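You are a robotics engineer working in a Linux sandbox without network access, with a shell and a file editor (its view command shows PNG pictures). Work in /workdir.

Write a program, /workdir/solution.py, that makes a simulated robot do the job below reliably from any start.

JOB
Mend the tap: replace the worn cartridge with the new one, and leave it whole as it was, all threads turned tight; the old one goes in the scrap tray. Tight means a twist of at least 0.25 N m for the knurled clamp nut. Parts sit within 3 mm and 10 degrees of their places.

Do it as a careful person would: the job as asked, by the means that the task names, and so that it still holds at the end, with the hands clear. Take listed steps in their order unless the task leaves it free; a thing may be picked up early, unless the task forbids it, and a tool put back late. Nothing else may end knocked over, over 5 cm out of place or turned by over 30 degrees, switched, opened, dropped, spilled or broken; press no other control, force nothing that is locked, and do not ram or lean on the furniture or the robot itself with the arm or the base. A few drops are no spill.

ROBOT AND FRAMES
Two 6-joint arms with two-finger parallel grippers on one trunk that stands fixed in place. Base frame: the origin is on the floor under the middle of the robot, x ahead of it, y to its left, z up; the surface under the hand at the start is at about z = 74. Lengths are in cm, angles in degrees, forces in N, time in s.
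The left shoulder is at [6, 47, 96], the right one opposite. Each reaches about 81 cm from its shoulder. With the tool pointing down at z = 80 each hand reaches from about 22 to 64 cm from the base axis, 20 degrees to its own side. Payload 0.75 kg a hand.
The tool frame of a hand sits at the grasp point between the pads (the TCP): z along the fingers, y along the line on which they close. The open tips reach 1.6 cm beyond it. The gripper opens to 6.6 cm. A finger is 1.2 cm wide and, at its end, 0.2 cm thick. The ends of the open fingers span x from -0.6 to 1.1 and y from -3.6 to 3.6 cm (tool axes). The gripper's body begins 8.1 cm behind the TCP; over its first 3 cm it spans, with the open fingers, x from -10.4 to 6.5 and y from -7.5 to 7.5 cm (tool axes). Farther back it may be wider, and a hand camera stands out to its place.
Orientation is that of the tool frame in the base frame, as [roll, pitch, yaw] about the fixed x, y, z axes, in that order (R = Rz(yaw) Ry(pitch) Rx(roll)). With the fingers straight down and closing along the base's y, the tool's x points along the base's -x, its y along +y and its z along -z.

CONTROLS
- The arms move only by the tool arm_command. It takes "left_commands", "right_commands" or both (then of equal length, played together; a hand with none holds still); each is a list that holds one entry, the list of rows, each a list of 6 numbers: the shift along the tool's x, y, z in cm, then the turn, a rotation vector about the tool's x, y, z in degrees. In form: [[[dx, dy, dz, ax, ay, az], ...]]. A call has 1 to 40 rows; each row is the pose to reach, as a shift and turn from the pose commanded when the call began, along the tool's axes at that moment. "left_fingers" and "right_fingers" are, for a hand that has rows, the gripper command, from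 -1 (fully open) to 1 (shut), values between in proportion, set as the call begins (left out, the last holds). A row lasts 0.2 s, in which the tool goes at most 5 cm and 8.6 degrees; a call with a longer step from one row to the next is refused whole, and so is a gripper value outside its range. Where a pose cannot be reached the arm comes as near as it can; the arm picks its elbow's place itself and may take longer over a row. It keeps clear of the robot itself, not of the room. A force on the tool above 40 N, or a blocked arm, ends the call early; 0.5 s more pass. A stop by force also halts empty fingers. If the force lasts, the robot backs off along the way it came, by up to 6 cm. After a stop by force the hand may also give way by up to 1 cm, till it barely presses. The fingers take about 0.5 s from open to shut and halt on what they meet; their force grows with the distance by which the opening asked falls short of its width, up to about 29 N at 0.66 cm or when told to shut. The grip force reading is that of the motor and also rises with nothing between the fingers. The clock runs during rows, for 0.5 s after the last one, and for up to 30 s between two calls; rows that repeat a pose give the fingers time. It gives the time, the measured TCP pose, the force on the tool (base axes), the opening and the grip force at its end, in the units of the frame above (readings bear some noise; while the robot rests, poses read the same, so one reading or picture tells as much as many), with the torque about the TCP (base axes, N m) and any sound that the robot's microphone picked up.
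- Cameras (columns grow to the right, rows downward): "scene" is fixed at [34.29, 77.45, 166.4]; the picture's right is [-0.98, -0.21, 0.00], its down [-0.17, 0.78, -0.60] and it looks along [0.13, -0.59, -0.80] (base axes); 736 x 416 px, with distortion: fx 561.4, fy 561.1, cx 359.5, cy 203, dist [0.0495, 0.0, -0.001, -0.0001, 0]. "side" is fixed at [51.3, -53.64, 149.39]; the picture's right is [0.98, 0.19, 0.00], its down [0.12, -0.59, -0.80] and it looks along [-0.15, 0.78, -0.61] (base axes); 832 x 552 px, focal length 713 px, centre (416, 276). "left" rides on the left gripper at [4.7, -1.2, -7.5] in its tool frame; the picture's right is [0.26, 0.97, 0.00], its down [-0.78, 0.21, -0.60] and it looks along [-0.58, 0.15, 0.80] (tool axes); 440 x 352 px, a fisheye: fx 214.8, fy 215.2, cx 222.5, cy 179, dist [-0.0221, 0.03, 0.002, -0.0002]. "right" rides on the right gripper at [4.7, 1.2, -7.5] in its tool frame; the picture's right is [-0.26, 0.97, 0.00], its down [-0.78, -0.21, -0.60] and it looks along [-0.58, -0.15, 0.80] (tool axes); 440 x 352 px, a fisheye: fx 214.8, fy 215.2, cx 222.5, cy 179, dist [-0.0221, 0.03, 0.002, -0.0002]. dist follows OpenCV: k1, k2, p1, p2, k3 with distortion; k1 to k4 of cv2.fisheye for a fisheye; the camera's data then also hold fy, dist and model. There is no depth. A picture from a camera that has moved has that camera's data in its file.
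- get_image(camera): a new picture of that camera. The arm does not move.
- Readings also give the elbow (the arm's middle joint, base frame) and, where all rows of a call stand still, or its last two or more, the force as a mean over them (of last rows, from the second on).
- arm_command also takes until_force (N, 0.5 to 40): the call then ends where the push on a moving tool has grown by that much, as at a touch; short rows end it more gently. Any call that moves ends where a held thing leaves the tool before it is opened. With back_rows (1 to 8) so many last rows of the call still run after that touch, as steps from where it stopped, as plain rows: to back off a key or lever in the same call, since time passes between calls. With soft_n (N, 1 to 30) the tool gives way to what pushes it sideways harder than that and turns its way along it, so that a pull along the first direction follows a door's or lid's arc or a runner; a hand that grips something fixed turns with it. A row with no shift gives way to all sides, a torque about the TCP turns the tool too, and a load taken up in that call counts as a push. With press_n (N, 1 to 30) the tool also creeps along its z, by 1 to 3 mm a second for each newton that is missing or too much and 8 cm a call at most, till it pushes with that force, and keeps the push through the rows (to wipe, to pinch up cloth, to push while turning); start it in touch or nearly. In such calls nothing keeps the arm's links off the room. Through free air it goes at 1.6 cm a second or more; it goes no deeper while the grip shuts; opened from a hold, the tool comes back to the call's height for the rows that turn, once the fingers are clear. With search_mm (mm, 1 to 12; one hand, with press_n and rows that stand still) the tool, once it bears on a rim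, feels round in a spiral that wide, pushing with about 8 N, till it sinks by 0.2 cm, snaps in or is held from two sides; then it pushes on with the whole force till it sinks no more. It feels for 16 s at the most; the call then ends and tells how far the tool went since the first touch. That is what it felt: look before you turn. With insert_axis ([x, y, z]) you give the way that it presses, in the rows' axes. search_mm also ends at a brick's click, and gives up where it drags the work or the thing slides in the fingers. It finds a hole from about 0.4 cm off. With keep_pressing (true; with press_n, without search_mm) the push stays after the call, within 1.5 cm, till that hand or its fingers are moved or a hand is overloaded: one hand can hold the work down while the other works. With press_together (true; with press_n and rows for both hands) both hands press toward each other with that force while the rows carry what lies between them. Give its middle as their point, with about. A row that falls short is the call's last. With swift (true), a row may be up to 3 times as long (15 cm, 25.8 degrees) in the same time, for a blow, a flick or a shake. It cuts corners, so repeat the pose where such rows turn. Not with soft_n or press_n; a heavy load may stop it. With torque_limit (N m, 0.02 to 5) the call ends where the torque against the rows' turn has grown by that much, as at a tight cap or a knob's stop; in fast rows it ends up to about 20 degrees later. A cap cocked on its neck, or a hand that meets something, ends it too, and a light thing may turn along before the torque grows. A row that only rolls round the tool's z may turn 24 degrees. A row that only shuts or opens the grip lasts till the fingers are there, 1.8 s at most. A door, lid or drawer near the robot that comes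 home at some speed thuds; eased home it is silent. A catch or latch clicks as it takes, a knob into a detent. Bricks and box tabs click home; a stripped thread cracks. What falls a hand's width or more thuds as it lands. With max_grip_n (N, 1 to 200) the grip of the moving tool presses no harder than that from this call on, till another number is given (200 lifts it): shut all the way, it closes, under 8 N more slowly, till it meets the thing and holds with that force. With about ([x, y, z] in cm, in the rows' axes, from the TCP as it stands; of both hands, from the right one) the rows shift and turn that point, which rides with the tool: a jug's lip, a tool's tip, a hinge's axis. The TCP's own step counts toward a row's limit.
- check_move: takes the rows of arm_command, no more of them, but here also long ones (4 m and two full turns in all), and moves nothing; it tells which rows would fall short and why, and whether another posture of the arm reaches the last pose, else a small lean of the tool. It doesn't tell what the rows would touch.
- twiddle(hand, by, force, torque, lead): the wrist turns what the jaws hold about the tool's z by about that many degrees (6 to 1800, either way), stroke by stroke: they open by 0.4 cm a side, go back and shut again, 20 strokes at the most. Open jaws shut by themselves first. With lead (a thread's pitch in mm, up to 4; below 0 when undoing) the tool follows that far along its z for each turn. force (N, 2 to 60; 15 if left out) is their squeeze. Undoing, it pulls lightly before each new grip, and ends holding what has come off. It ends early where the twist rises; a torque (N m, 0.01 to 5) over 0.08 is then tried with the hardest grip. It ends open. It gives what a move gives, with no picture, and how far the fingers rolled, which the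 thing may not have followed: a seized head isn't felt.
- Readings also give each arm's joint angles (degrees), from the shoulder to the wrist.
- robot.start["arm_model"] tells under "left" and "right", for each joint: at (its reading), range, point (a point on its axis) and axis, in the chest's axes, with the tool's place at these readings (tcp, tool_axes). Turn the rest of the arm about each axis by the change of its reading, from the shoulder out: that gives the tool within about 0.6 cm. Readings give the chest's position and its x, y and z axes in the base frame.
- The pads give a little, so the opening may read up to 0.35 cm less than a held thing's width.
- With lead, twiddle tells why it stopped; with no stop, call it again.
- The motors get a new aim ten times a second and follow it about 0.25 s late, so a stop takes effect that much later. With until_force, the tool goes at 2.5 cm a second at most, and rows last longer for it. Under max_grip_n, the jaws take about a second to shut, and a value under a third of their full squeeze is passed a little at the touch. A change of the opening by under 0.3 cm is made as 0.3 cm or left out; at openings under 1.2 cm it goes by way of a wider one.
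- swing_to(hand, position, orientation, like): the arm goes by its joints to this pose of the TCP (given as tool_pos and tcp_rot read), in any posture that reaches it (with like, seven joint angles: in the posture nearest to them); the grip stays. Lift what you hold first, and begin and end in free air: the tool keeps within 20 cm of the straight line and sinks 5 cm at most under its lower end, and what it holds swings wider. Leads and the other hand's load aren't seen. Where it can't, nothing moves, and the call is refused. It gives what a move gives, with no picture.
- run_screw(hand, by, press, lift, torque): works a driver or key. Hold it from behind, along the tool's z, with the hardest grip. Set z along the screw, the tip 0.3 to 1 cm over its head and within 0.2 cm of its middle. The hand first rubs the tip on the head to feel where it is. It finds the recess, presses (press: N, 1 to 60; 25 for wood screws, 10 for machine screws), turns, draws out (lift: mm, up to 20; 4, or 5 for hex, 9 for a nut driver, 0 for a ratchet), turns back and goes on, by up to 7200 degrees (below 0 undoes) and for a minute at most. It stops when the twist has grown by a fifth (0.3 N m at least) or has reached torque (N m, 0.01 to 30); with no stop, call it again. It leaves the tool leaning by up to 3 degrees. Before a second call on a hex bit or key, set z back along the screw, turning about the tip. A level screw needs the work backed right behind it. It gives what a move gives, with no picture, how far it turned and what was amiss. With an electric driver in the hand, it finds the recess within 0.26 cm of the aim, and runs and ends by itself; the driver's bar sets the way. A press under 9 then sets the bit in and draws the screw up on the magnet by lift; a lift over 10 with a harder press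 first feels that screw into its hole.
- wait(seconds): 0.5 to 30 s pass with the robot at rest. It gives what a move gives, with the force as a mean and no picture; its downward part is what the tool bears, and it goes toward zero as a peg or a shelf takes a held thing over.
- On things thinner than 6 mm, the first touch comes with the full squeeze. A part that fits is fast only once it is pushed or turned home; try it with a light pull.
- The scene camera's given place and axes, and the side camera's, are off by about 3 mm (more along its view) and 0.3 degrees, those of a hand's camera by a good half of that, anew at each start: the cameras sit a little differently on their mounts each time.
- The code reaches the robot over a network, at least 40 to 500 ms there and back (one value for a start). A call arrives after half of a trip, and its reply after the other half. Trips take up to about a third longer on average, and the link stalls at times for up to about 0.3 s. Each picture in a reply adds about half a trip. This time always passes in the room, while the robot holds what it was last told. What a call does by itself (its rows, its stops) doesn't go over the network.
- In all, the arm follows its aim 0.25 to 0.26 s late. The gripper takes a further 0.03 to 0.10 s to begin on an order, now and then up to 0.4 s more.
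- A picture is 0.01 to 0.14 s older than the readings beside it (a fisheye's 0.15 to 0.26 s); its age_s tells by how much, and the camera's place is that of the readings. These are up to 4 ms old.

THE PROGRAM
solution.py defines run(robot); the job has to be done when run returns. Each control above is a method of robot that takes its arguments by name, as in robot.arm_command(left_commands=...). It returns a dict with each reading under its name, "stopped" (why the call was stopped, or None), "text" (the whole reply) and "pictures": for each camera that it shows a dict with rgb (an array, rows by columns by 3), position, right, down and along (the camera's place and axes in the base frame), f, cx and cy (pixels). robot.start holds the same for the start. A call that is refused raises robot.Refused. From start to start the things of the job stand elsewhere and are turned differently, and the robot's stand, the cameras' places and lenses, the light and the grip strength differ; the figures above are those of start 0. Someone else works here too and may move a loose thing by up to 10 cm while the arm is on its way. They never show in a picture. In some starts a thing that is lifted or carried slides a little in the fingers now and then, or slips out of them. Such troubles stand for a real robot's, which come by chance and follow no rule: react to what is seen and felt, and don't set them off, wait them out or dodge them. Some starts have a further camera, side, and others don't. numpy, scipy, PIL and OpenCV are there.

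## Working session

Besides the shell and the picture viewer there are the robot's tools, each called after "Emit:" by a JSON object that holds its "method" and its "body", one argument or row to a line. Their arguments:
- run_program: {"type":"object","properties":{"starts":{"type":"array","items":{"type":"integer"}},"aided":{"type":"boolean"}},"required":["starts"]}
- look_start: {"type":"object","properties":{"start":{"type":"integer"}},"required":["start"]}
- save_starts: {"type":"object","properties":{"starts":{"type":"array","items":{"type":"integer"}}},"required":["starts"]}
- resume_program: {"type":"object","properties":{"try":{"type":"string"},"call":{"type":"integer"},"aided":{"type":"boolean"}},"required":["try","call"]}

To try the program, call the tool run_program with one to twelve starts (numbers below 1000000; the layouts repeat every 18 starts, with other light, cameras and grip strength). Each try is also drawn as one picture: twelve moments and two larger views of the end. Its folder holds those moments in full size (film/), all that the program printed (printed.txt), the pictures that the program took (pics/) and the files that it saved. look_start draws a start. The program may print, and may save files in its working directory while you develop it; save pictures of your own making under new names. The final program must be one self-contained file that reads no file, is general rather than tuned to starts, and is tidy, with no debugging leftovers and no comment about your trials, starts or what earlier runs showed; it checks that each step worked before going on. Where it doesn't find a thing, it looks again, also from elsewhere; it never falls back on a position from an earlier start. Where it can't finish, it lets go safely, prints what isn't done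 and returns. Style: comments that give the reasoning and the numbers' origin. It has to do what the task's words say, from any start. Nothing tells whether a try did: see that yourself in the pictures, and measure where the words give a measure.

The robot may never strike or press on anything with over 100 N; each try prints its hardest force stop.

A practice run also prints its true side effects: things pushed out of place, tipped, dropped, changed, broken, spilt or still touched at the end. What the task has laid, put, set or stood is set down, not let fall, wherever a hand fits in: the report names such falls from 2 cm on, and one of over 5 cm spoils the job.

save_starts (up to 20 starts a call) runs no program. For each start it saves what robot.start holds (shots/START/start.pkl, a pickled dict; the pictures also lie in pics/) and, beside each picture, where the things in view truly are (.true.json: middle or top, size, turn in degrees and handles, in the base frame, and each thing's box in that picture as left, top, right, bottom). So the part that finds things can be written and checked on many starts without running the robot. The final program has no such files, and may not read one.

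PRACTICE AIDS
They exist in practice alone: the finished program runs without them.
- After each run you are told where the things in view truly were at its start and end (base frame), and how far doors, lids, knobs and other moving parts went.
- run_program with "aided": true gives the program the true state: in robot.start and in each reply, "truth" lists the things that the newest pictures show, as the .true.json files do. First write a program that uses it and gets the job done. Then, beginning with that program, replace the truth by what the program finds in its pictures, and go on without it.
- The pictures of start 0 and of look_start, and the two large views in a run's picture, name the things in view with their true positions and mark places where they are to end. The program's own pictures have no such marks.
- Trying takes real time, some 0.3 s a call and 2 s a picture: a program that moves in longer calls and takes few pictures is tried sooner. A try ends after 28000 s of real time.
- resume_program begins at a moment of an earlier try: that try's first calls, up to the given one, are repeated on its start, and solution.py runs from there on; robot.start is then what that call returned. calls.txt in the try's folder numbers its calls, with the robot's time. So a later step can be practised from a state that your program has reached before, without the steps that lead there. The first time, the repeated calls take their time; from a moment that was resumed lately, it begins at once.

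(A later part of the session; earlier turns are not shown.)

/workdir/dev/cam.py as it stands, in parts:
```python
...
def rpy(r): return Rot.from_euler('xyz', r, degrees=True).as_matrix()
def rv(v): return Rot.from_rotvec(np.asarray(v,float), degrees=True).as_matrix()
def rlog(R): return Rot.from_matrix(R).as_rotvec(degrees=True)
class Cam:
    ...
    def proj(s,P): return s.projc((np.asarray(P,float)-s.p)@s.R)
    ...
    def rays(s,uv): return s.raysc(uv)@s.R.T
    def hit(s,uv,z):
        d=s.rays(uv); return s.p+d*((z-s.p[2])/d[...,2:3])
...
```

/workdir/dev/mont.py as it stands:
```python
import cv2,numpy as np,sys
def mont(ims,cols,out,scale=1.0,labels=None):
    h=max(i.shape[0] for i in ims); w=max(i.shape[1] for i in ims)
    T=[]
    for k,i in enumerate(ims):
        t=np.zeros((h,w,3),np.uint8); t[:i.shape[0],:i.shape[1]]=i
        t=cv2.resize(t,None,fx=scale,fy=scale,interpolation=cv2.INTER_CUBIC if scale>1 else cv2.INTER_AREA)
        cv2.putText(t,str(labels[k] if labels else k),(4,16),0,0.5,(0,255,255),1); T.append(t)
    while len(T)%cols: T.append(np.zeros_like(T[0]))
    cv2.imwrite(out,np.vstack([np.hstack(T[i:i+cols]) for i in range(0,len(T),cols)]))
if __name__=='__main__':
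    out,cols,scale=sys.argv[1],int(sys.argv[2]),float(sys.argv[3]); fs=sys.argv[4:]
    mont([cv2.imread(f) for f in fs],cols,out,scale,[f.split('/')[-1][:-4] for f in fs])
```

View /workdir/v/a.png

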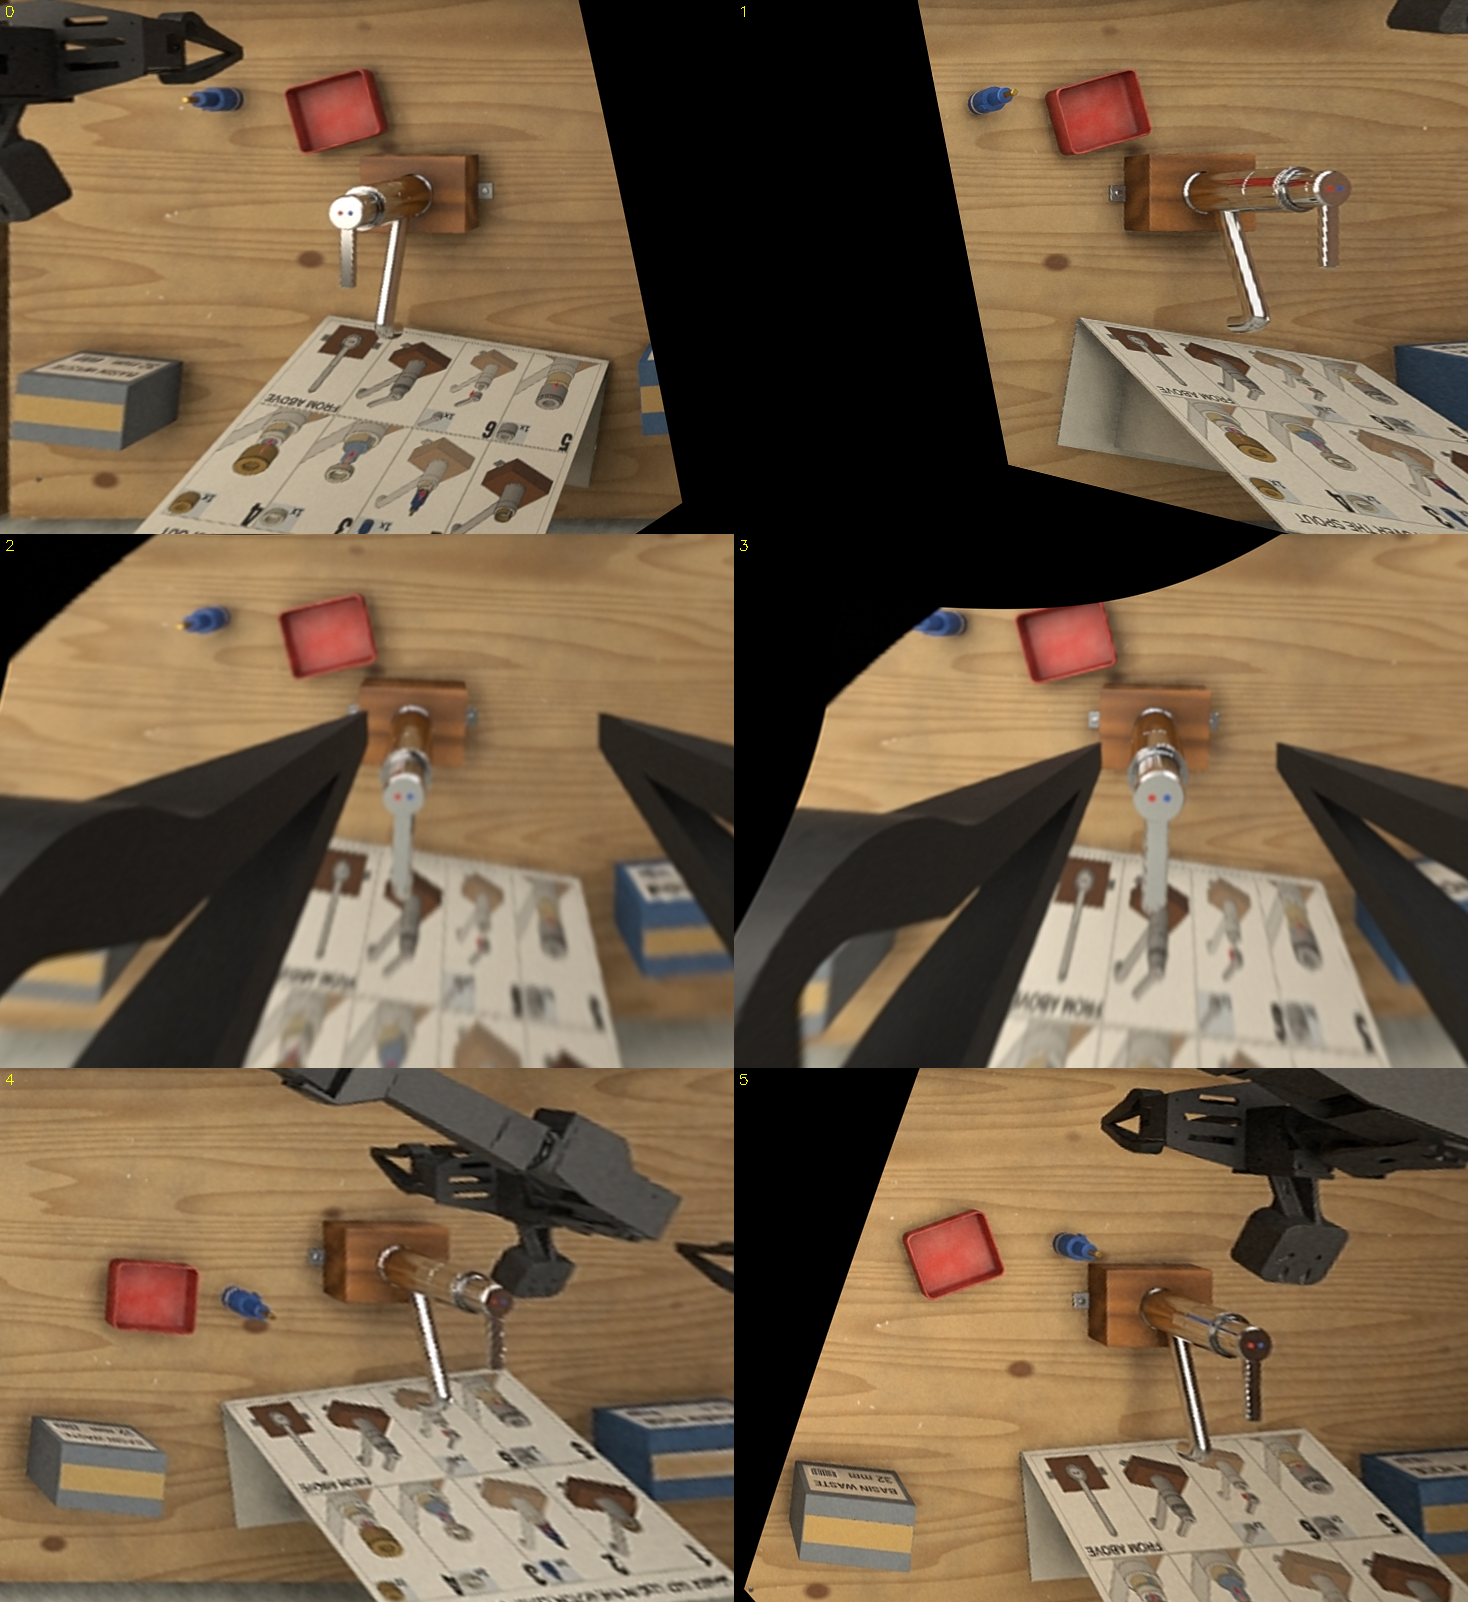

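```bash
cd /workdir; cat > dev/reg0.py <<'EOF'
from cam import *
import time
RES=0.125; X0,X1,Y0,Y1=16,96,-40,72
GX,GY=np.meshgrid(np.arange(X0,X1,RES),np.arange(Y0,Y1,RES),indexing='ij')
def logim(rgb): return np.log(rgb.astype(np.float32)+4)
def chroma(rgb):
    l=logim(cv2.GaussianBlur(rgb,(0,0),1.0)); return l[...,0]-l[...,1], l[...,1]-l[...,2], l[...,1]
def wood_mask(c):
    a,b,v=chroma(c.rgb)
    uu,vv=np.meshgrid(np.arange(c.w),np.arange(c.h)); P=c.hit(np.stack([uu,vv],-1),74)
    d=c.rays(np.stack([uu,vv],-1))
    on=(P[...,0]>20)&(P[...,0]<70)&(P[...,1]>-35)&(P[...,1]<65)&(d[...,2]<0)
    w=on&(b>0.25)&(a>0.08)&(a<0.55)&(v>np.log(50))
    a0,b0=np.median(a[w]),np.median(b[w]); v0=np.median(v[w])
    m=(np.abs(a-a0)<0.10)&(np.abs(b-b0)<0.2)&(v>v0-0.7)&(d[...,2]<-0.3)
    m=m.astype(np.uint8)
    # fill small holes (knots)
    n,lab,st,_=cv2.connectedComponentsWithStats(1-m)
    return m
def blur(x,s): return cv2.GaussianBlur(x,(0,0),s)
def band(g,m,s1,s2):
    lo=blur(g*m,s1)/(blur(m,s1)+1e-4); hi=blur(g*m,s2)/(blur(m,s2)+1e-4); return (lo-hi)*m
def warp(c,g,m,gx,gy):
    uv=c.proj(np.stack([gx,gy,np.full_like(gx,74)],-1)).astype(np.float32)
    return cv2.remap(g,uv[...,0],uv[...,1],cv2.INTER_CUBIC), (cv2.remap(m.astype(np.float32),uv[...,0],uv[...,1],cv2.INTER_LINEAR)>0.99).astype(np.float32)
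def prep(c):
    m=cv2.erode(wood_mask(c),np.ones((5,5),np.uint8),borderValue=0)
    return np.log(c.rgb.astype(np.float32).mean(2)+4),m
def make_map(cs):
    out=[]
    for c in cs:
        g,m=prep(c); G,M=warp(c,g,m,GX,GY); out.append((band(G,M,0.3,1.5/RES),M))
    M=sum(m for _,m in out); return sum(g for g,_ in out)/(M+1e-6),(M>0).astype(np.float32)
def register(c,mp,coarse=True,verbose=False):
    g,m=prep(c); G0,M0=mp
    for step,s1,s2,its in ([(4,.5,2.5,6)] if coarse else [])+[(2,.25,1.2,5),(1,.14,.7,5)]:
        res=RES*step
        i0=int(max(0,(c.p[0]-30-X0)/RES)); i1=int((c.p[0]+45-X0)/RES); j0=int(max(0,(c.p[1]-36-Y0)/RES)); j1=int((c.p[1]+36-Y0)/RES)
        sl=np.s_[i0:i1:step,j0:j1:step]; gx,gy=GX[sl],GY[sl]
        Gs=(blur(G0,step*.4) if step>1 else G0)[sl]; Ms=M0[sl]
        gb=blur(g,step*.4) if step>1 else g
        if step==4:
            G,M=warp(c,gb,m,gx,gy); A=band(G,M,.6,s2/res); B=band(Gs,Ms,.6,s2/res); k=10
            cc=cv2.matchTemplate(np.pad(B,k),A,cv2.TM_CCORR); i,j=np.unravel_index(cc.argmax(),cc.shape)
            c.p=c.p+np.array([i-k,j-k,0])*res
        for it in range(its):
            G,M=warp(c,gb,m,gx,gy); M=M*Ms
            A=band(G,M,s1/res,s2/res); B=band(Gs,M,s1/res,s2/res)
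            ok=cv2.erode(M,np.ones((3,3)))>0
            sa,sb=A[ok].std(),B[ok].std(); A=A/sa; B=B/sb
            dx,dy=np.gradient((A+B)/2,res); dx,dy=dx[ok],dy[ok]
            D=np.stack([gx[ok],gy[ok],np.full(ok.sum(),74.)],-1)-c.p
            n=np.stack([dx,dy,-(dx*D[:,0]+dy*D[:,1])/D[:,2]],-1)
            J=np.hstack([n,np.cross(D,n)]); r=(A-B)[ok]
            w=1/(1+(r/(1.5*1.48*np.median(np.abs(r))))**2)*(np.abs(D[:,2])/np.linalg.norm(D,axis=1))**2
            H=J.T@(J*w[:,None]); x=np.linalg.solve(H,J.T@(w*r))*1.3
            c.p=c.p+x[:3]; c.R=rv(np.degrees(x[3:]))@c.R
            ncc=np.corrcoef(A[ok],B[ok])[0,1]
            if verbose: print(step,x[:3],np.degrees(x[3:]),ncc)
    return ncc,A,B
EOF
cat > dev/t1.py <<'EOF'
from reg0 import *; from mont import mont
L=pickle.load(open('../runs/002_start0/log.pkl','rb'))
d=pickle.load(open('../shots/0/start.pkl','rb'))
ims=[]
for name in ['scene','side']:
  mp=make_map([Cam(d['pictures'][name])])
  for tag,cam,r in [('s','left',d),('s','right',d)]+L[:11]:
    c=Cam(r['pictures'][cam]); p0,R0=c.p.copy(),c.R.copy(); t=time.time()
    ncc,A,B=register(c,mp)
    tp=np.array(r[cam+'_tool_pos']); dR=c.R@R0.T; tt=c.p+dR@(tp-p0)
    print(tag,cam,'ncc %.2f'%ncc,'tcp',tp,'dtcp',tt-tp,'drot',rlog(dR),r[cam+'_joint angles'],'%.2f'%(time.time()-t))
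    if tag in(2,5) and name=='scene': ims+=[cv2.cvtColor(np.clip(128+40*x,0,255).astype(np.uint8),8) for x in (A,B)]
mont(ims,2,'../v/a.png')
EOF
cd dev; python3 t1.py
```

```text
s left ncc 0.86 tcp [ 31.23  27.87 114.7 ] dtcp [-0.26 -0.24  0.6 ] drot [ 2.38 -1.67  2.57] [37.2, -5.4, 0.0, 79.4, -0.1, 106.8, 37.1] 0.27
s right ncc 0.92 tcp [ 28.75  -2.79 106.3 ] dtcp [-0.59 -1.    0.46] drot [1.08 1.41 0.53] [62.8, 32.6, 0.0, 41.5, 0.0, 106.9, 62.6] 0.26Traceback (most recent call last):
  File "/workdir/dev/t1.py", line 10, in <module>
    tp=np.array(r[cam+'_tool_pos']); dR=c.R@R0.T; tt=c.p+dR@(tp-p0)
                ~^^^^^^^^^^^^^^^^^
KeyError: 'left_tool_pos'
```

View /workdir/v/a.png

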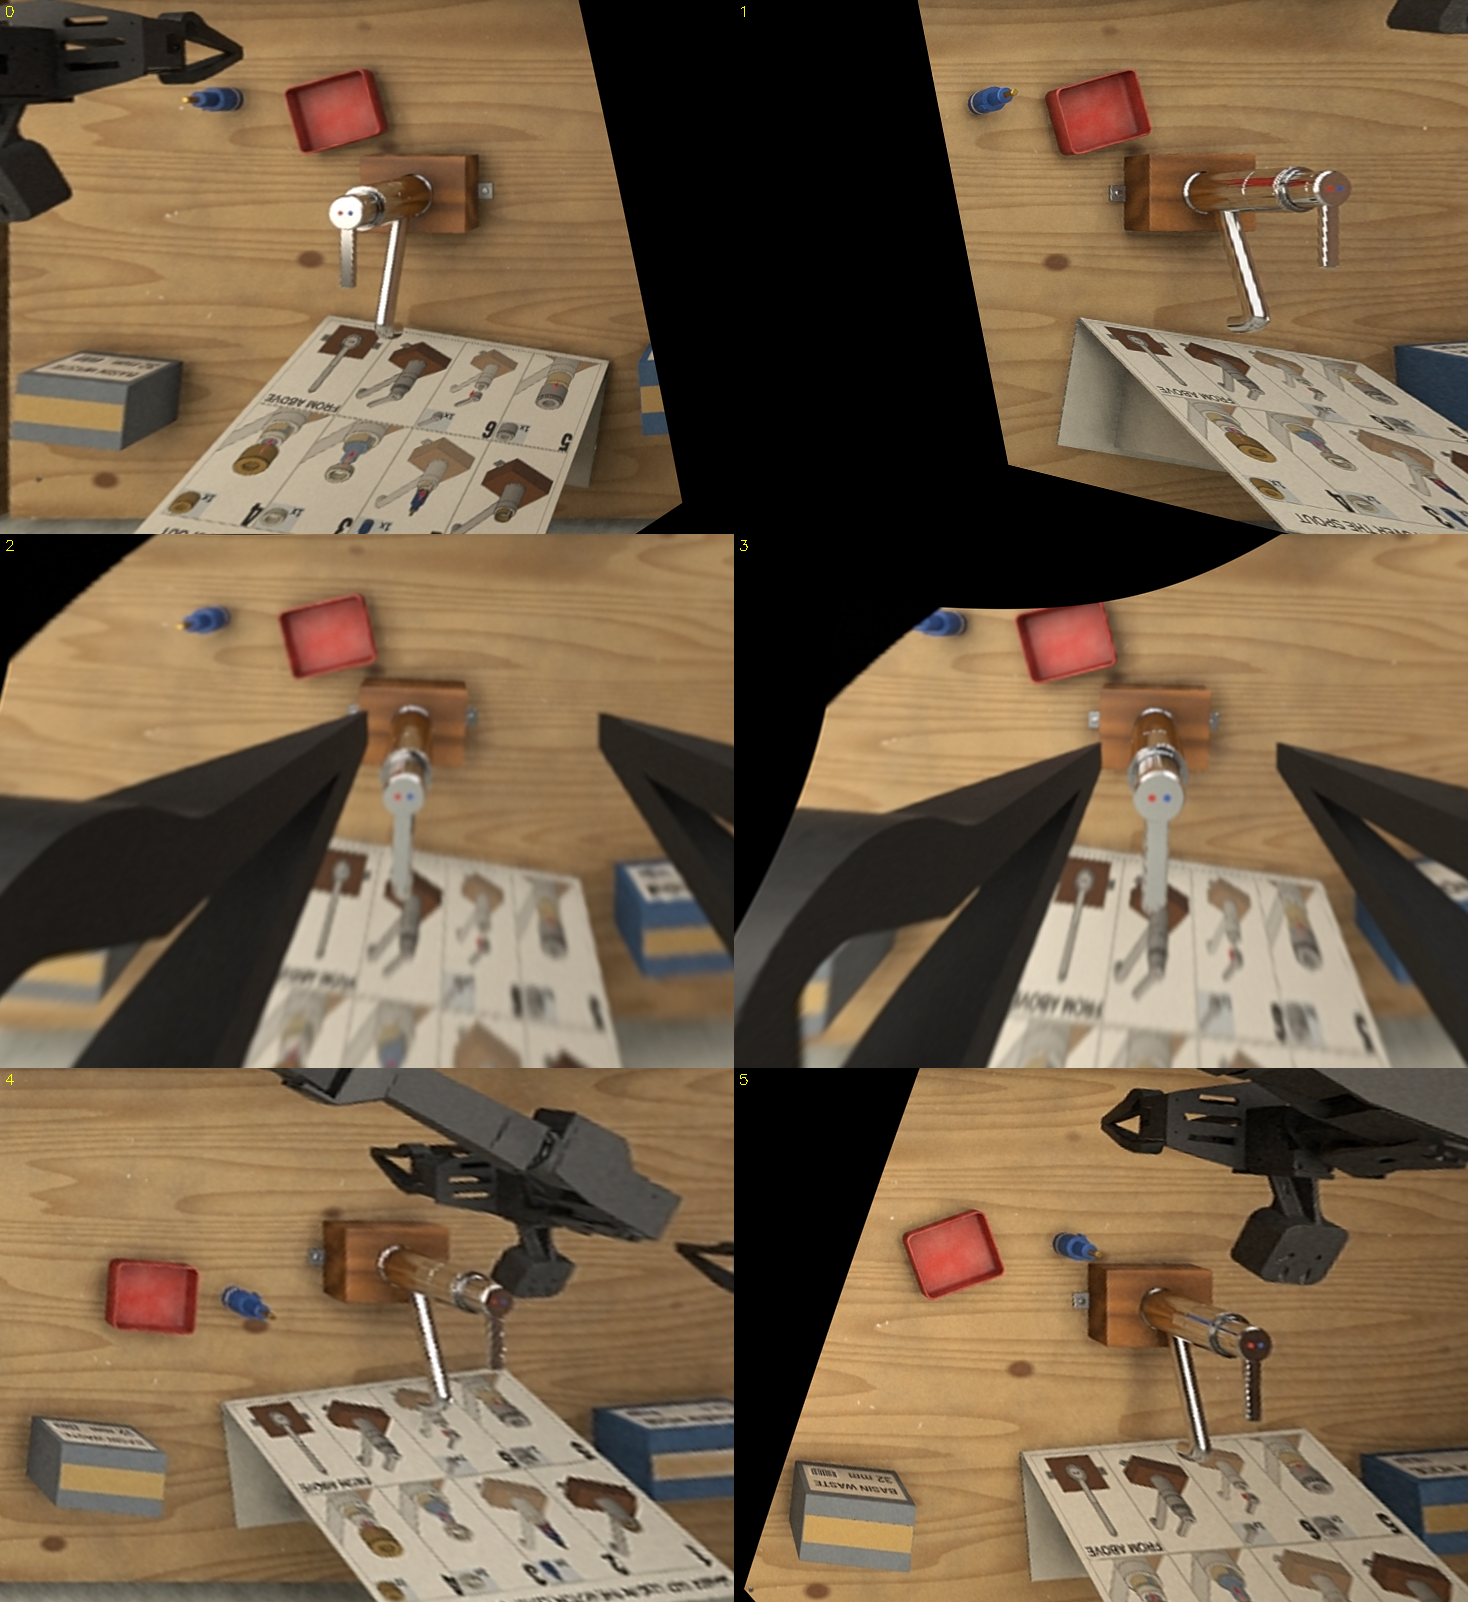

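```bash
cd /workdir/dev; python3 - <<'EOF'
import pickle
L=pickle.load(open('../runs/002_start0/log.pkl','rb'))
print(L[0][2].keys(), L[0][2]['text'])
EOF
cat > t1.py <<'EOF'
from reg0 import *; from mont import mont
L=pickle.load(open('../runs/002_start0/log.pkl','rb'))
d=pickle.load(open('../shots/0/start.pkl','rb'))
ims=[]
mount={}
for cam in('left','right'):
    c=Cam(d['pictures'][cam]); mount[cam]=c.R.T@(np.array(d[cam+'_tool_pos'])-c.p)
for name in ['scene','side']:
  mp=make_map([Cam(d['pictures'][name])])
  for tag,cam,r in [('s','left',d),('s','right',d)]+L[:11]:
    c=Cam(r['pictures'][cam]); p0,R0=c.p.copy(),c.R.copy(); t=time.time()
    ncc,A,B=register(c,mp)
    tp=p0+R0@mount[cam]; dR=c.R@R0.T; tt=c.p+dR@(tp-p0)
    print(tag,cam,'ncc %.2f'%ncc,'tcp',tp,'dtcp',tt-tp,'drot',rlog(dR),'%.2f'%(time.time()-t))
    if tag in(2,5) and name=='scene': ims+=[cv2.cvtColor(np.clip(128+40*x,0,255).astype(np.uint8),8) for x in (A,B)]
mont(ims,2,'../v/a.png',0.8)
EOF
python3 t1.py
```

```text
dict_keys(['stopped', 'text', 'taken', 'truth', 'pictures']) taken
s left ncc 0.86 tcp [ 31.23  27.87 114.7 ] dtcp [-0.26 -0.24  0.6 ] drot [ 2.38 -1.67  2.57] 0.27
s right ncc 0.92 tcp [ 28.75  -2.79 106.3 ] dtcp [-0.59 -1.    0.46] drot [1.08 1.41 0.53] 0.25
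0 left ncc 0.89 tcp [ 40.62  25.17 103.06] dtcp [-0.29 -0.45  0.44] drot [ 2.68 -1.45  1.6 ] 0.27
1 left ncc 0.89 tcp [ 48.93  24.86 101.93] dtcp [-0.37 -0.46  0.4 ] drot [ 2.74 -1.29  1.94] 0.28
2 left ncc 0.89 tcp [49.09 24.75 97.33] dtcp [-0.34 -0.46  0.36] drot [ 2.72 -1.27  1.47] 0.29
3 left ncc 0.88 tcp [48.94 24.95 96.96] dtcp [-0.16 -0.61  0.38] drot [ 2.75 -1.18  1.53] 0.28
4 left ncc 0.90 tcp [48.91 24.97 96.88] dtcp [-0.02 -0.71  0.33] drot [ 2.71 -1.12  1.58] 0.30
5 left ncc 0.88 tcp [48.88 25.04 96.86] dtcp [-0.05 -1.01  0.32] drot [ 2.93 -1.04  1.48] 0.29
6 left ncc 0.92 tcp [48.96 25.02 96.89] dtcp [-0.28 -1.09  0.32] drot [ 2.98 -1.1   1.53] 0.28
7 left ncc 0.89 tcp [48.87 25.01 96.8 ] dtcp [-0.08 -1.01  0.29] drot [ 2.87 -1.    1.48] 0.28
8 left ncc 0.87 tcp [50.43 20.97 95.89] dtcp [-0.32 -1.2   0.34] drot [ 2.89 -1.31  1.7 ] 0.28
9 left ncc 0.79 tcp [52.09 19.43 89.64] dtcp [-0.38 -1.26  0.27] drot [ 2.86 -1.29  1.37] 0.26
10 left ncc 0.79 tcp [52.35 19.79 91.99] dtcp [-0.36 -1.46  0.17] drot [ 3.52 -1.37  2.41] 0.23
s left ncc 0.58 tcp [ 31.23  27.87 114.7 ] dtcp [3.54 3.25 0.32] drot [0.32 2.93 2.75] 0.28
s right ncc 0.92 tcp [ 28.75  -2.79 106.3 ] dtcp [0.06 0.76 0.19] drot [1.18 1.35 0.81] 0.22
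0 left ncc 0.84 tcp [ 40.62  25.17 103.06] dtcp [0.16 1.21 0.27] drot [ 2.82 -1.53  1.86] 0.26
1 left ncc 0.85 tcp [ 48.93  24.86 101.93] dtcp [0.08 1.11 0.26] drot [ 2.94 -1.31  2.16] 0.29
2 left ncc 0.85 tcp [49.09 24.75 97.33] dtcp [0.11 1.11 0.23] drot [ 2.89 -1.29  1.69] 0.29
3 left ncc 0.81 tcp [48.94 24.95 96.96] dtcp [0.26 1.02 0.25] drot [ 2.9  -1.23  1.73] 0.29
4 left ncc 0.85 tcp [48.91 24.97 96.88] dtcp [0.41 0.86 0.21] drot [ 2.88 -1.16  1.79] 0.29
5 left ncc 0.84 tcp [48.88 25.04 96.86] dtcp [0.36 0.58 0.2 ] drot [ 3.12 -1.08  1.64] 0.29
6 left ncc 0.86 tcp [48.96 25.02 96.89] dtcp [0.13 0.57 0.2 ] drot [ 3.15 -1.13  1.7 ] 0.28
7 left ncc 0.85 tcp [48.87 25.01 96.8 ] dtcp [0.32 0.6  0.18] drot [ 3.05 -1.05  1.65] 0.29
8 left ncc 0.85 tcp [50.43 20.97 95.89] dtcp [0.11 0.51 0.2 ] drot [ 3.04 -1.31  1.86] 0.27
9 left ncc 0.78 tcp [52.09 19.43 89.64] dtcp [0.05 0.49 0.17] drot [ 3.   -1.31  1.53] 0.25
10 left ncc 0.79 tcp [52.35 19.79 91.99] dtcp [-0.01  0.49  0.16] drot [ 3.66 -1.61  2.62] 0.25
```

```bash
cd /workdir/dev; cat > base1.py <<'EOF'
DOWN = np.diag([-1.,1,-1])
def ori(yaw=0, pitch=0): return rv([0,0,yaw]) @ rv([0,-pitch,0]) @ DOWN
LOG=[]
class Arm:
    def __init__(s, robot, side, mp, d0):
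        s.r=robot; s.side=side; s.take(robot.start); s.cp=s.p.copy(); s.cR=s.R.copy(); s.mp=mp
        c=Cam(d0['pictures'][side]); p=np.array(d0[side+'_tool_pos']); R=rpy(d0[side+'_tcp_rot'])
        s.mp_=R.T@(c.p-p); s.mR=R.T@c.R; s.dp=np.zeros(3); s.dR=np.eye(3)
    def take(s, d):
        s.d=d; s.p=np.array(d[s.side+'_tool_pos']); s.R=rpy(d[s.side+'_tcp_rot']); s.F=np.array(d[s.side+'_contact_force']); s.M=np.array(d[s.side+'_moment']); s.w=d[s.side+'_width']; s.q=np.array(d[s.side+'_joint angles'])
    def rows(s, rows, grip=None, **kw):
        a={s.side+'_commands':[[list(map(float,r)) for r in rows]]}
        if grip is not None: a[s.side+'_fingers']=grip
        d=s.r.arm_command(**a, **kw); s.take(d)
        r=np.array(rows[-1],float); s.cp=s.cp+s.cR@r[:3]; s.cR=s.cR@rv(r[3:])
        if d['stopped'] or np.linalg.norm(s.cp-s.p)>3: s.rebase()
        return d
    def rebase(s): s.cp=s.p.copy(); s.cR=s.R.copy()
    def cmd(s, p, R=None, step=2.5, hold=1, grip=None, **kw):
        R=s.cR if R is None else R
        dp=s.cR.T@(np.asarray(p,float)-s.cp); dr=rlog(s.cR.T@R)
        n=int(min(40-hold,max(1,np.ceil(np.linalg.norm(dp)/step),np.ceil(np.linalg.norm(dr)/6))))
        return s.rows([np.r_[dp,dr]*min(1,(i+1)/n) for i in range(n+hold)], grip, **kw)
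    def rel(s, dp, dr=(0,0,0), **kw):
        return s.cmd(s.cp+np.asarray(dp,float), rv(dr)@s.cR, **kw)
    @property
    def P(s): return s.p+s.dp
    @property
    def T(s): return s.dR@s.R
    def go(s, p, R=None, n=1, **kw):
        R=s.T if R is None else R
        for i in range(n): s.rel(np.asarray(p)-s.P, rlog(s.dR.T@R@s.R.T), **kw)
    def grip(s,g,**kw): return s.rows([[0]*6]*2,g,**kw)
    def show(s, tag=''):
        print(tag,'t%.1f'%s.d['time_s'],'P',s.P,'off',s.p-s.cp,'F',s.F,'M',s.M,'w',s.w,s.d[s.side+'_grasp_force'],s.d['stopped'] or '',s.d.get('sound',''))
    def look(s, tag=''):
        d=s.r.get_image(camera=s.side); c=Cam(d['pictures'][s.side])
        R=c.R@s.mR.T; p=c.p-R@s.mp_
        c.R=s.dR@c.R; c.p=p+s.dp+s.dR@R@s.mp_
        ncc,_,_=register(c,s.mp)
        if ncc>0.65:
            s.dR=c.R@s.mR.T@R.T; s.dp=c.p-s.dR@R@s.mp_-p
        print('look',tag,'ncc %.2f'%ncc,s.dp,rlog(s.dR))
        LOG.append((tag,s.side,d,c.p,c.R)); s.truth=d.get('truth',[]); return c
    def tell(s,*names):
        for t in s.truth:
            if not names or any(n in t['name'] for n in names): print('   ',{k:v for k,v in t.items() if k!='box'})
def save(): pickle.dump(LOG,open('log.pkl','wb'))
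def thing(d,name):
    for t in d.get('truth',[]):
        if t['name']==name: return t
def dots(c,near):
    uv=c.proj(near); f=c.rgb.astype(float); out=[]
    vv,uu=np.mgrid[:c.h,:c.w]; m=np.hypot(uu-uv[0],vv-uv[1])<30
    for sc in (f[...,0]-np.maximum(f[...,1],f[...,2])*1.5, f[...,2]-np.maximum(f[...,0],f[...,1])*1.1):
        sc=cv2.GaussianBlur(sc,(0,0),1)*m; w=np.maximum(0,sc-sc.max()*.5); out.append([(w*uu).sum()/w.sum(),(w*vv).sum()/w.sum()])
    return c.hit(np.array(out),91.5)
EOF
cat > e2.py <<'EOF'
def run(robot):
  try:
    mp=make_map([Cam(robot.start['pictures']['scene'])])
    L=Arm(robot,'left',mp,robot.start)
    tap=np.array(thing(robot.start,'chrome shroud')['centre']); tap[2]=0
    L.go(tap+[0,0,100],ori()); L.look()
    L.go(tap+[0,0,96],ori()); c=L.look(); D=dots(c,tap+[0,0,91.5]); print(D); tap[:2]=D.mean(0)[:2]
    L.go(tap+[0,0,94],ori()); L.show()
    L.go(tap+[0,0,90.7],ori()); L.show(); L.look('pre')
    L.grip(1); L.show('grip'); L.look('grip'); L.tell('lever')
    for i in range(6):
        L.rel([0,0,0.6]); L.show('pull')
    L.rel([0,0,3]); L.look('lever up'); L.tell()
    spot=np.array([48,46,0])
    L.go(spot+[0,0,96],ori()); L.go(spot+[0,0,79],ori()); L.look('lever low'); L.tell('lever')
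    L.go(spot+[0,0,74.5],ori(),until_force=4,step=0.4); L.show('down'); print(L.d['text'][-400:]);  L.look('lever down'); L.tell('lever')
    L.grip(-1); L.rel([0,0,6]); L.look('lever left'); L.tell('lever')
    L.go(spot+[0,0,96],ori()); L.go(tap+[-7,0,94],ori()); L.look('stem');L.go(tap+[0,0,95],ori()); L.look('stem'); L.tell()
    L.go(tap+[0,0,92],ori()); L.go(tap+[0,0,87.5],ori()); L.show(); L.look('pre')
    L.grip(1); L.show('grip'); L.look('grip'); L.tell('shroud')
    for i in range(4):
        L.rel([0,0,0.5]); L.show('pull')
    L.look('shroud up'); L.tell()
  finally: save()
EOF
cat > mk.sh <<'EOF'
#!/bin/bash
cd /workdir/dev; cat cam.py <(grep -v '^from cam' reg0.py) base1.py $1 > ../solution.py
EOF
chmod +x mk.sh; ./mk.sh e2.py
```

```text
(no output)
```

Emit:
{"method": "run_program", "body": {
  "starts": [0],
  "aided": true
}}

```text
start 0: the program ran to its end; ended at 57 s after 40 calls; force stops 0; side effects: mixer nut is still touched; picture: runs/003_start0/film.png
truly, at the start (base frame, cm): new cartridge middle [35.6, -4.1, 77.6], turned 40.0 degrees; chrome shroud middle [49.0, 25.0, 87.0], turned -90.0 degrees; tap lever middle [52.6, 25.0, 90.2], turned -90.0 degrees; mixer scrap top [37.2, 12.4, 74.4], turned -74.0 degrees; scrap tray middle [37.2, 12.4, 75.2], turned -74.0 degrees
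truly, at the end (base frame, cm): new cartridge middle [35.6, -4.1, 77.6], turned 40.0 degrees; knurled clamp nut middle [49.0, 25.0, 86.8], turned -90.0 degrees; chrome shroud middle [48.3, 46.2, 75.9], turned -91.0 degrees; tap lever middle [51.9, 46.1, 79.0], turned -92.0 degrees; worn cartridge middle [48.9, 25.0, 86.9], turned -90.0 degrees; mixer scrap top [37.2, 12.4, 74.4], turned -74.0 degrees; scrap tray middle [37.2, 12.4, 75.2], turned -74.0 degrees; leaflet middle [80.3, 29.8, 87.3], turned -99.0 degrees
[48.9, 25.0, 86.9], 'size': [3.5, 3.8, 7.3], 'yaw': -90.0, 'tilt': 0, 'foot_top_z': [83.3, 90.6]}
    {'name': 'mixer scrap', 'top': [37.2, 12.4, 74.4], 'size': [11.4, 9.4], 'yaw': -74.0}
    {'name': 'scrap tray', 'centre': [37.2, 12.4, 75.2], 'size': [12.0, 10.0, 2.5], 'yaw': -74.0, 'tilt': 0, 'foot_top_z': [74.0, 76.5]}
    {'name': 'leaflet', 'centre': [80.3, 29.8, 87.3], 'size': [42.0, 19.3, 26.5], 'yaw': -99.0, 'tilt': 0, 'foot_top_z': [74.0, 100.5]}
 t47.6 P [48.48 24.28 87.47] off [ 0.02 -0.29  0.46] F [-0.4 -0.9  2.3] M [0.05 0.15 0.  ] w 6.6 0.0  
look pre ncc 0.74 [-0.43 -0.59  0.21] [ 2.67 -0.96  0.59]
grip t50.0 P [48.48 24.42 87.34] off [ 0.07 -0.09  0.39] F [ 0.6 -0.6  8.5] M [0.25 0.18 0.01] w 4.85 28.6  
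look grip ncc 0.73 [-0.45 -0.57  0.23] [ 2.69 -0.94  0.6 ]
    {'name': 'chrome shroud', 'centre': [48.3, 46.2, 75.9], 'size': [5.5, 5.5, 3.8], 'yaw': -91.0, 'tilt': 0, 'foot_top_z': [74.0, 77.7]}
pull t52.1 P [48.44 24.44 87.38] off [ 0.05 -0.09 -0.09] F [-2.7 -1.  -2.7] M [-0.09 -0.27  0.02] w 4.85 29.4  
pull t53.4 P [48.42 24.44 87.39] off [ 0.03 -0.09 -0.58] F [ 4.6 -2.7 -8.3] M [-0.18 -0.35  0.01] w 4.85 28.8  
pull t54.7 P [48.39 24.44 87.41] off [ 0.   -0.09 -1.06] F [  6.4  -3.7 -15.8] M [-0.17 -0.31  0.  ] w 4.85 29.4  
pull t56.0 P [48.27 24.43 87.6 ] off [-0.12 -0.1  -1.37] F [  5.1  -4.2 -17. ] M [-0.15 -0.28  0.08] w 4.85 28.1  
look shroud up ncc 0.73 [-0.41 -0.56  0.17] [ 2.75 -0.98  0.61]
    {'name': 'new cartridge', 'centre': [35.6, -4.1, 77.6], 'size': [3.5, 3.8, 7.3], 'yaw': 40.0, 'tilt': 0, 'foot_top_z': [74.0, 81.3]}
    {'name': 'knurled clamp nut', 'centre': [49.0, 25.0, 86.8], 'size': [4.9, 4.9, 2.6], 'yaw': -90.0, 'tilt': 0, 'foot_top_z': [85.5, 88.1]}
    {'name': 'chrome shroud', 'centre': [48.3, 46.2, 75.9], 'size': [5.5, 5.5, 3.8], 'yaw': -91.0, 'tilt': 0, 'foot_top_z': [74.0, 77.7]}
    {'name': 'tap lever', 'centre': [51.9, 46.1, 79.0], 'size': [4.2, 11.3, 2.6], 'yaw': -92.0, 'tilt': 0, 'foot_top_z': [77.7, 80.4]}
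    {'name': 'worn cartridge', 'centre': [48.9, 25.0, 86.9], 'size': [3.5, 3.8, 7.3], 'yaw': -90.0, 'tilt': 0, 'foot_top_z': [83.3, 90.6]}
    {'name': 'mixer scrap', 'top': [37.2, 12.4, 74.4], 'size': [11.4, 9.4], 'yaw': -74.0}
    {'name': 'scrap tray', 'centre': [37.2, 12.4, 75.2], 'size': [12.0, 10.0, 2.5], 'yaw': -74.0, 'tilt': 0, 'foot_top_z': [74.0, 76.5]}
    {'name': 'leaflet', 'centre': [80.3, 29.8, 87.3], 'size': [42.0, 19.3, 26.5], 'yaw': -99.0, 'tilt': 0, 'foot_top_z': [74.0, 100.5]}
```

```bash
cd /workdir; grep -v "'name'" runs/003_start0/printed.txt | cut -c1-170 | head -42; grep "'tap lever" runs/003_start0/printed.txt | cut -c1-170; cat > dev/showlog.py <<'EOF'
import sys,pickle,cv2
from mont import mont
L=pickle.load(open(sys.argv[1]+'/log.pkl','rb')); cols=int(sys.argv[2]); sc=float(sys.argv[3])
idx=[int(i) for i in sys.argv[4].split(',')] if len(sys.argv)>4 and sys.argv[4]!='all' else range(len(L))
crop=[int(i) for i in sys.argv[5].split(',')] if len(sys.argv)>5 else [0,0,2000,2000]
mont([L[i][2]['pictures'][L[i][1]]['rgb'][crop[1]:crop[3],crop[0]:crop[2],::-1] for i in idx],cols,'/workdir/v/a.png',sc,[f'{i} {L[i][0]}' for i in idx])
EOF
python3 dev/showlog.py runs/003_start0 4 1.0 2,3,4,5,7,8,9,11
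```

```text
look  ncc 0.89 [-0.34 -0.48  0.4 ] [ 2.73 -1.31  1.72]
look  ncc 0.89 [-0.39 -0.5   0.29] [ 2.85 -1.06  1.34]
[[48.6  23.66 91.5 ]
 [48.61 24.89 91.5 ]]
 t7.6 P [48.82 24.5  94.12] off [0.28 0.06 0.45] F [ 0.7 -0.9  1.4] M [ 0.11  0.08 -0.01] w 6.6 0.0  
 t9.1 P [48.64 24.23 90.67] off [0.32 0.02 0.42] F [ 0.8 -0.9  2.3] M [ 0.09  0.12 -0.04] w 6.6 0.0  
look pre ncc 0.90 [-0.41 -0.54  0.22] [ 2.73 -1.02  0.84]
grip t11.5 P [48.63 24.43 90.49] off [0.33 0.26 0.31] F [-1.7  2.2  4.5] M [ 0.06 -0.07  0.01] w 4.6 28.7  
look grip ncc 0.93 [-0.42 -0.56  0.21] [ 2.77 -1.    0.84]
pull t13.7 P [48.59 24.41 90.5 ] off [ 0.3   0.26 -0.27] F [-1.4  1.9 -5.7] M [-0.27 -0.25  0.03] w 4.6 29.2  
pull t14.9 P [48.47 24.41 90.71] off [ 0.18  0.26 -0.66] F [ 1.6 -0.1 -3.1] M [-0.13 -0.28  0.01] w 4.6 29.1  
pull t16.2 P [48.45 24.42 91.04] off [ 0.16  0.27 -0.93] F [ 2.6 -0.6 -5.4] M [-0.09 -0.21 -0.05] w 4.6 28.9  
pull t17.5 P [48.47 24.41 91.43] off [ 0.18  0.26 -1.14] F [ 4.  -1.3 -5.9] M [-0.07 -0.19  0.  ] w 4.6 29.1  
pull t18.8 P [48.48 24.39 91.68] off [ 0.19  0.24 -1.49] F [ 7.3 -3.1 -9. ] M [-0.1  -0.19 -0.03] w 4.6 28.6  
pull t20.3 P [48.46 24.39 91.98] off [ 0.17  0.24 -1.79] F [ 8.5 -3.7 -9.6] M [-0.14 -0.23 -0.06] w 4.6 28.9  
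look lever up ncc 0.94 [-0.36 -0.51  0.26] [ 2.93 -1.05  1.24]
look lever low ncc 0.86 [-0.53 -0.47  0.17] [ 2.45  0.33 -0.22]
down t30.8 P [47.92 45.91 79.34] off [0. 0. 0.] F [ 1.1  0.3 -0.7] M [ 0.05 -0.13  0.  ] w 4.6 28.9 stopped in row 4 (left hand): the force on the tool changed by as much
 32.6, 0.0, 41.4, -0.1, 106.8, 62.6]
right_elbow: [15.72, -28.12, 117.99]
left joints allow a turn about the tool's z of: [170.0, -180.0]
chest position: [-0.01, -0.01, 95.99]
chest axes: [[1.0, 0.0, 0.0], [0.0, 1.0, 0.0], [0.0, 0.0, 1.0]]
stopped in row 4 (left hand): the force on the tool changed by as much as was asked; the commanded pose now lies on the row's line, as far along as the tool got
look lever down ncc 0.80 [-0.51 -0.51  0.16] [ 2.39  0.32 -0.3 ]
look lever left ncc 0.84 [-0.52 -0.38  0.19] [2.74 0.33 0.05]
look stem ncc 0.85 [-0.39 -0.49  0.35] [ 2.49 -1.28  0.8 ]
look stem ncc 0.80 [-0.38 -0.53  0.27] [ 2.79 -1.11  1.22]
 t47.6 P [48.48 24.28 87.47] off [ 0.02 -0.29  0.46] F [-0.4 -0.9  2.3] M [0.05 0.15 0.  ] w 6.6 0.0  
look pre ncc 0.74 [-0.43 -0.59  0.21] [ 2.67 -0.96  0.59]
grip t50.0 P [48.48 24.42 87.34] off [ 0.07 -0.09  0.39] F [ 0.6 -0.6  8.5] M [0.25 0.18 0.01] w 4.85 28.6  
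look grip ncc 0.73 [-0.45 -0.57  0.23] [ 2.69 -0.94  0.6 ]
pull t52.1 P [48.44 24.44 87.38] off [ 0.05 -0.09 -0.09] F [-2.7 -1.  -2.7] M [-0.09 -0.27  0.02] w 4.85 29.4  
pull t53.4 P [48.42 24.44 87.39] off [ 0.03 -0.09 -0.58] F [ 4.6 -2.7 -8.3] M [-0.18 -0.35  0.01] w 4.85 28.8  
pull t54.7 P [48.39 24.44 87.41] off [ 0.   -0.09 -1.06] F [  6.4  -3.7 -15.8] M [-0.17 -0.31  0.  ] w 4.85 29.4  
pull t56.0 P [48.27 24.43 87.6 ] off [-0.12 -0.1  -1.37] F [  5.1  -4.2 -17. ] M [-0.15 -0.28  0.08] w 4.85 28.1  
look shroud up ncc 0.73 [-0.41 -0.56  0.17] [ 2.75 -0.98  0.61]
    {'name': 'tap lever', 'centre': [52.6, 25.0, 90.2], 'size': [4.2, 11.3, 2.6], 'yaw': -90.0, 'tilt': 0, 'foot_top_z': [88.9, 91.5]}
    {'name': 'tap lever', 'centre': [52.3, 24.9, 94.9], 'size': [4.2, 11.3, 2.6], 'yaw': -90.0, 'tilt': 1, 'foot_top_z': [93.5, 96.2]}
    {'name': 'tap lever', 'centre': [51.7, 46.2, 79.9], 'size': [4.2, 11.3, 2.6], 'yaw': -92.0, 'tilt': 3, 'foot_top_z': [78.4, 81.5]}
    {'name': 'tap lever', 'centre': [51.9, 46.2, 79.1], 'size': [4.2, 11.3, 2.6], 'yaw': -92.0, 'tilt': 1, 'foot_top_z': [77.7, 80.4]}
    {'name': 'tap lever', 'centre': [51.9, 46.1, 79.0], 'size': [4.2, 11.3, 2.6], 'yaw': -92.0, 'tilt': 0, 'foot_top_z': [77.7, 80.4]}
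    {'name': 'tap lever', 'centre': [51.9, 46.1, 79.0], 'size': [4.2, 11.3, 2.6], 'yaw': -92.0, 'tilt': 0, 'foot_top_z': [77.7, 80.4]}
    {'name': 'tap lever', 'centre': [51.9, 46.1, 79.0], 'size': [4.2, 11.3, 2.6], 'yaw': -92.0, 'tilt': 0, 'foot_top_z': [77.7, 80.4]}
```

View /workdir/v/a.png

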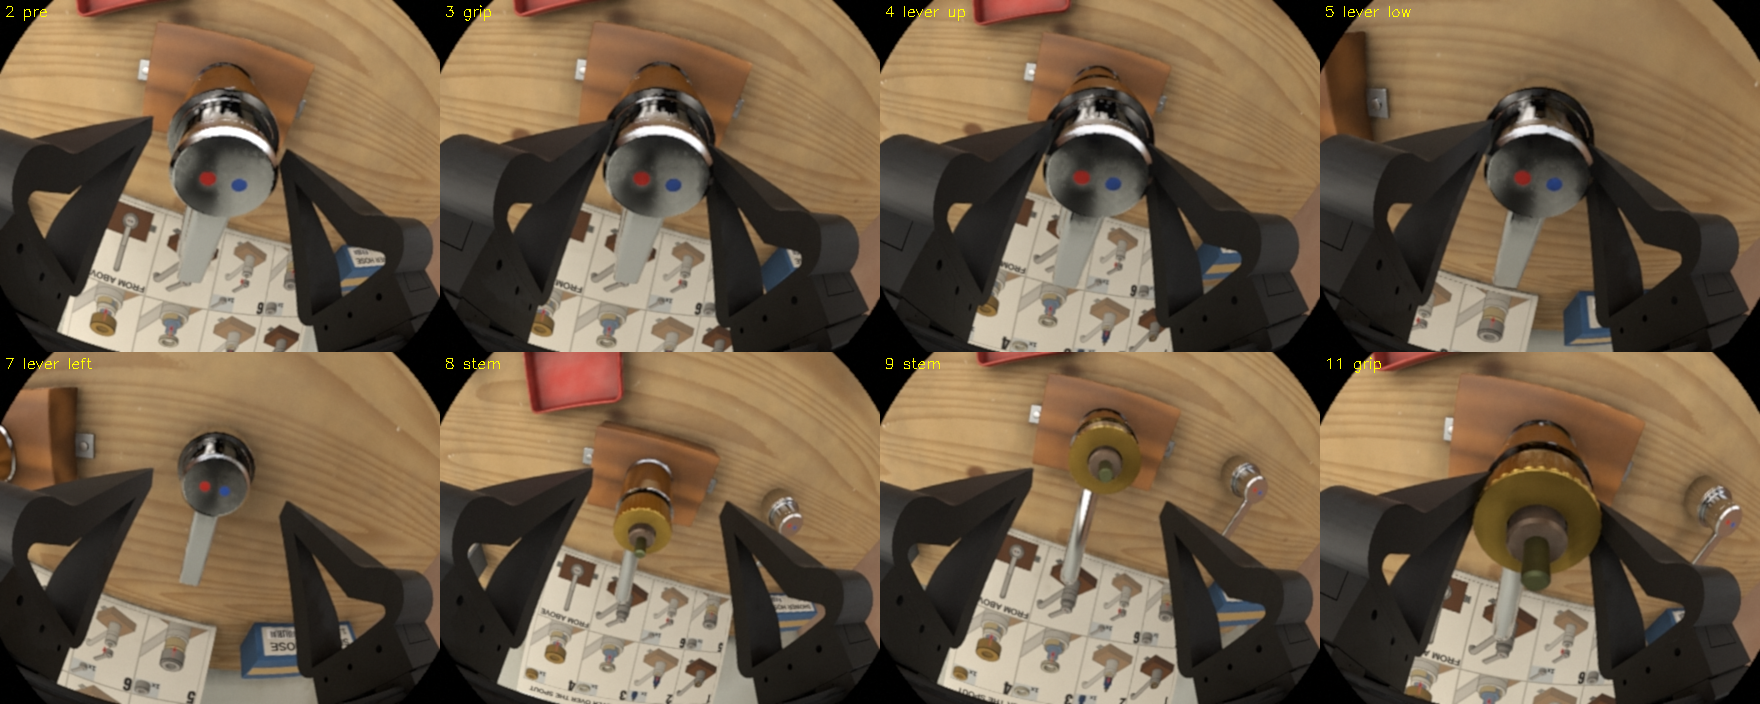

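```bash
cd /workdir; sed -n 30,40p runs/003_start0/calls.txt; cd dev; cat > e3.py <<'EOF'
def run(robot):
  try:
    d0=pickle.load(open('/workdir/shots/0/start.pkl','rb'))
    mp=make_map([Cam(d0['pictures']['scene'])])
    L=Arm(robot,'left',mp,d0); L.dp=np.array([-.42,-.55,.2]); L.dR=rv([2.7,-1,.7])
    tap=np.array([48.6,24.35,0])
    L.go(tap+[0,0,89],ori()); L.go(tap+[0,0,87.8],ori()); L.look('pre'); L.show()
    for i in range(8):
        d=robot.twiddle(hand='left',by=-180,force=25,lead=-1.5); L.take(d); L.rebase(); L.show('tw')
        print([l for l in d['text'].split('\n') if not l.startswith(('left_','right_','chest','time'))], L.q)
        L.look('tw'); L.tell('nut')
        if L.w<5.1: break
  finally: save()
EOF
./mk.sh e3.py
```

```text
30 44.0 s get_image
31 45.9 s arm_command
32 47.6 s arm_command
33 48.0 s get_image
34 50.0 s arm_command
35 50.3 s get_image
36 52.1 s arm_command
37 53.4 s arm_command
38 54.7 s arm_command
39 56.0 s arm_command
40 56.4 s get_image
```

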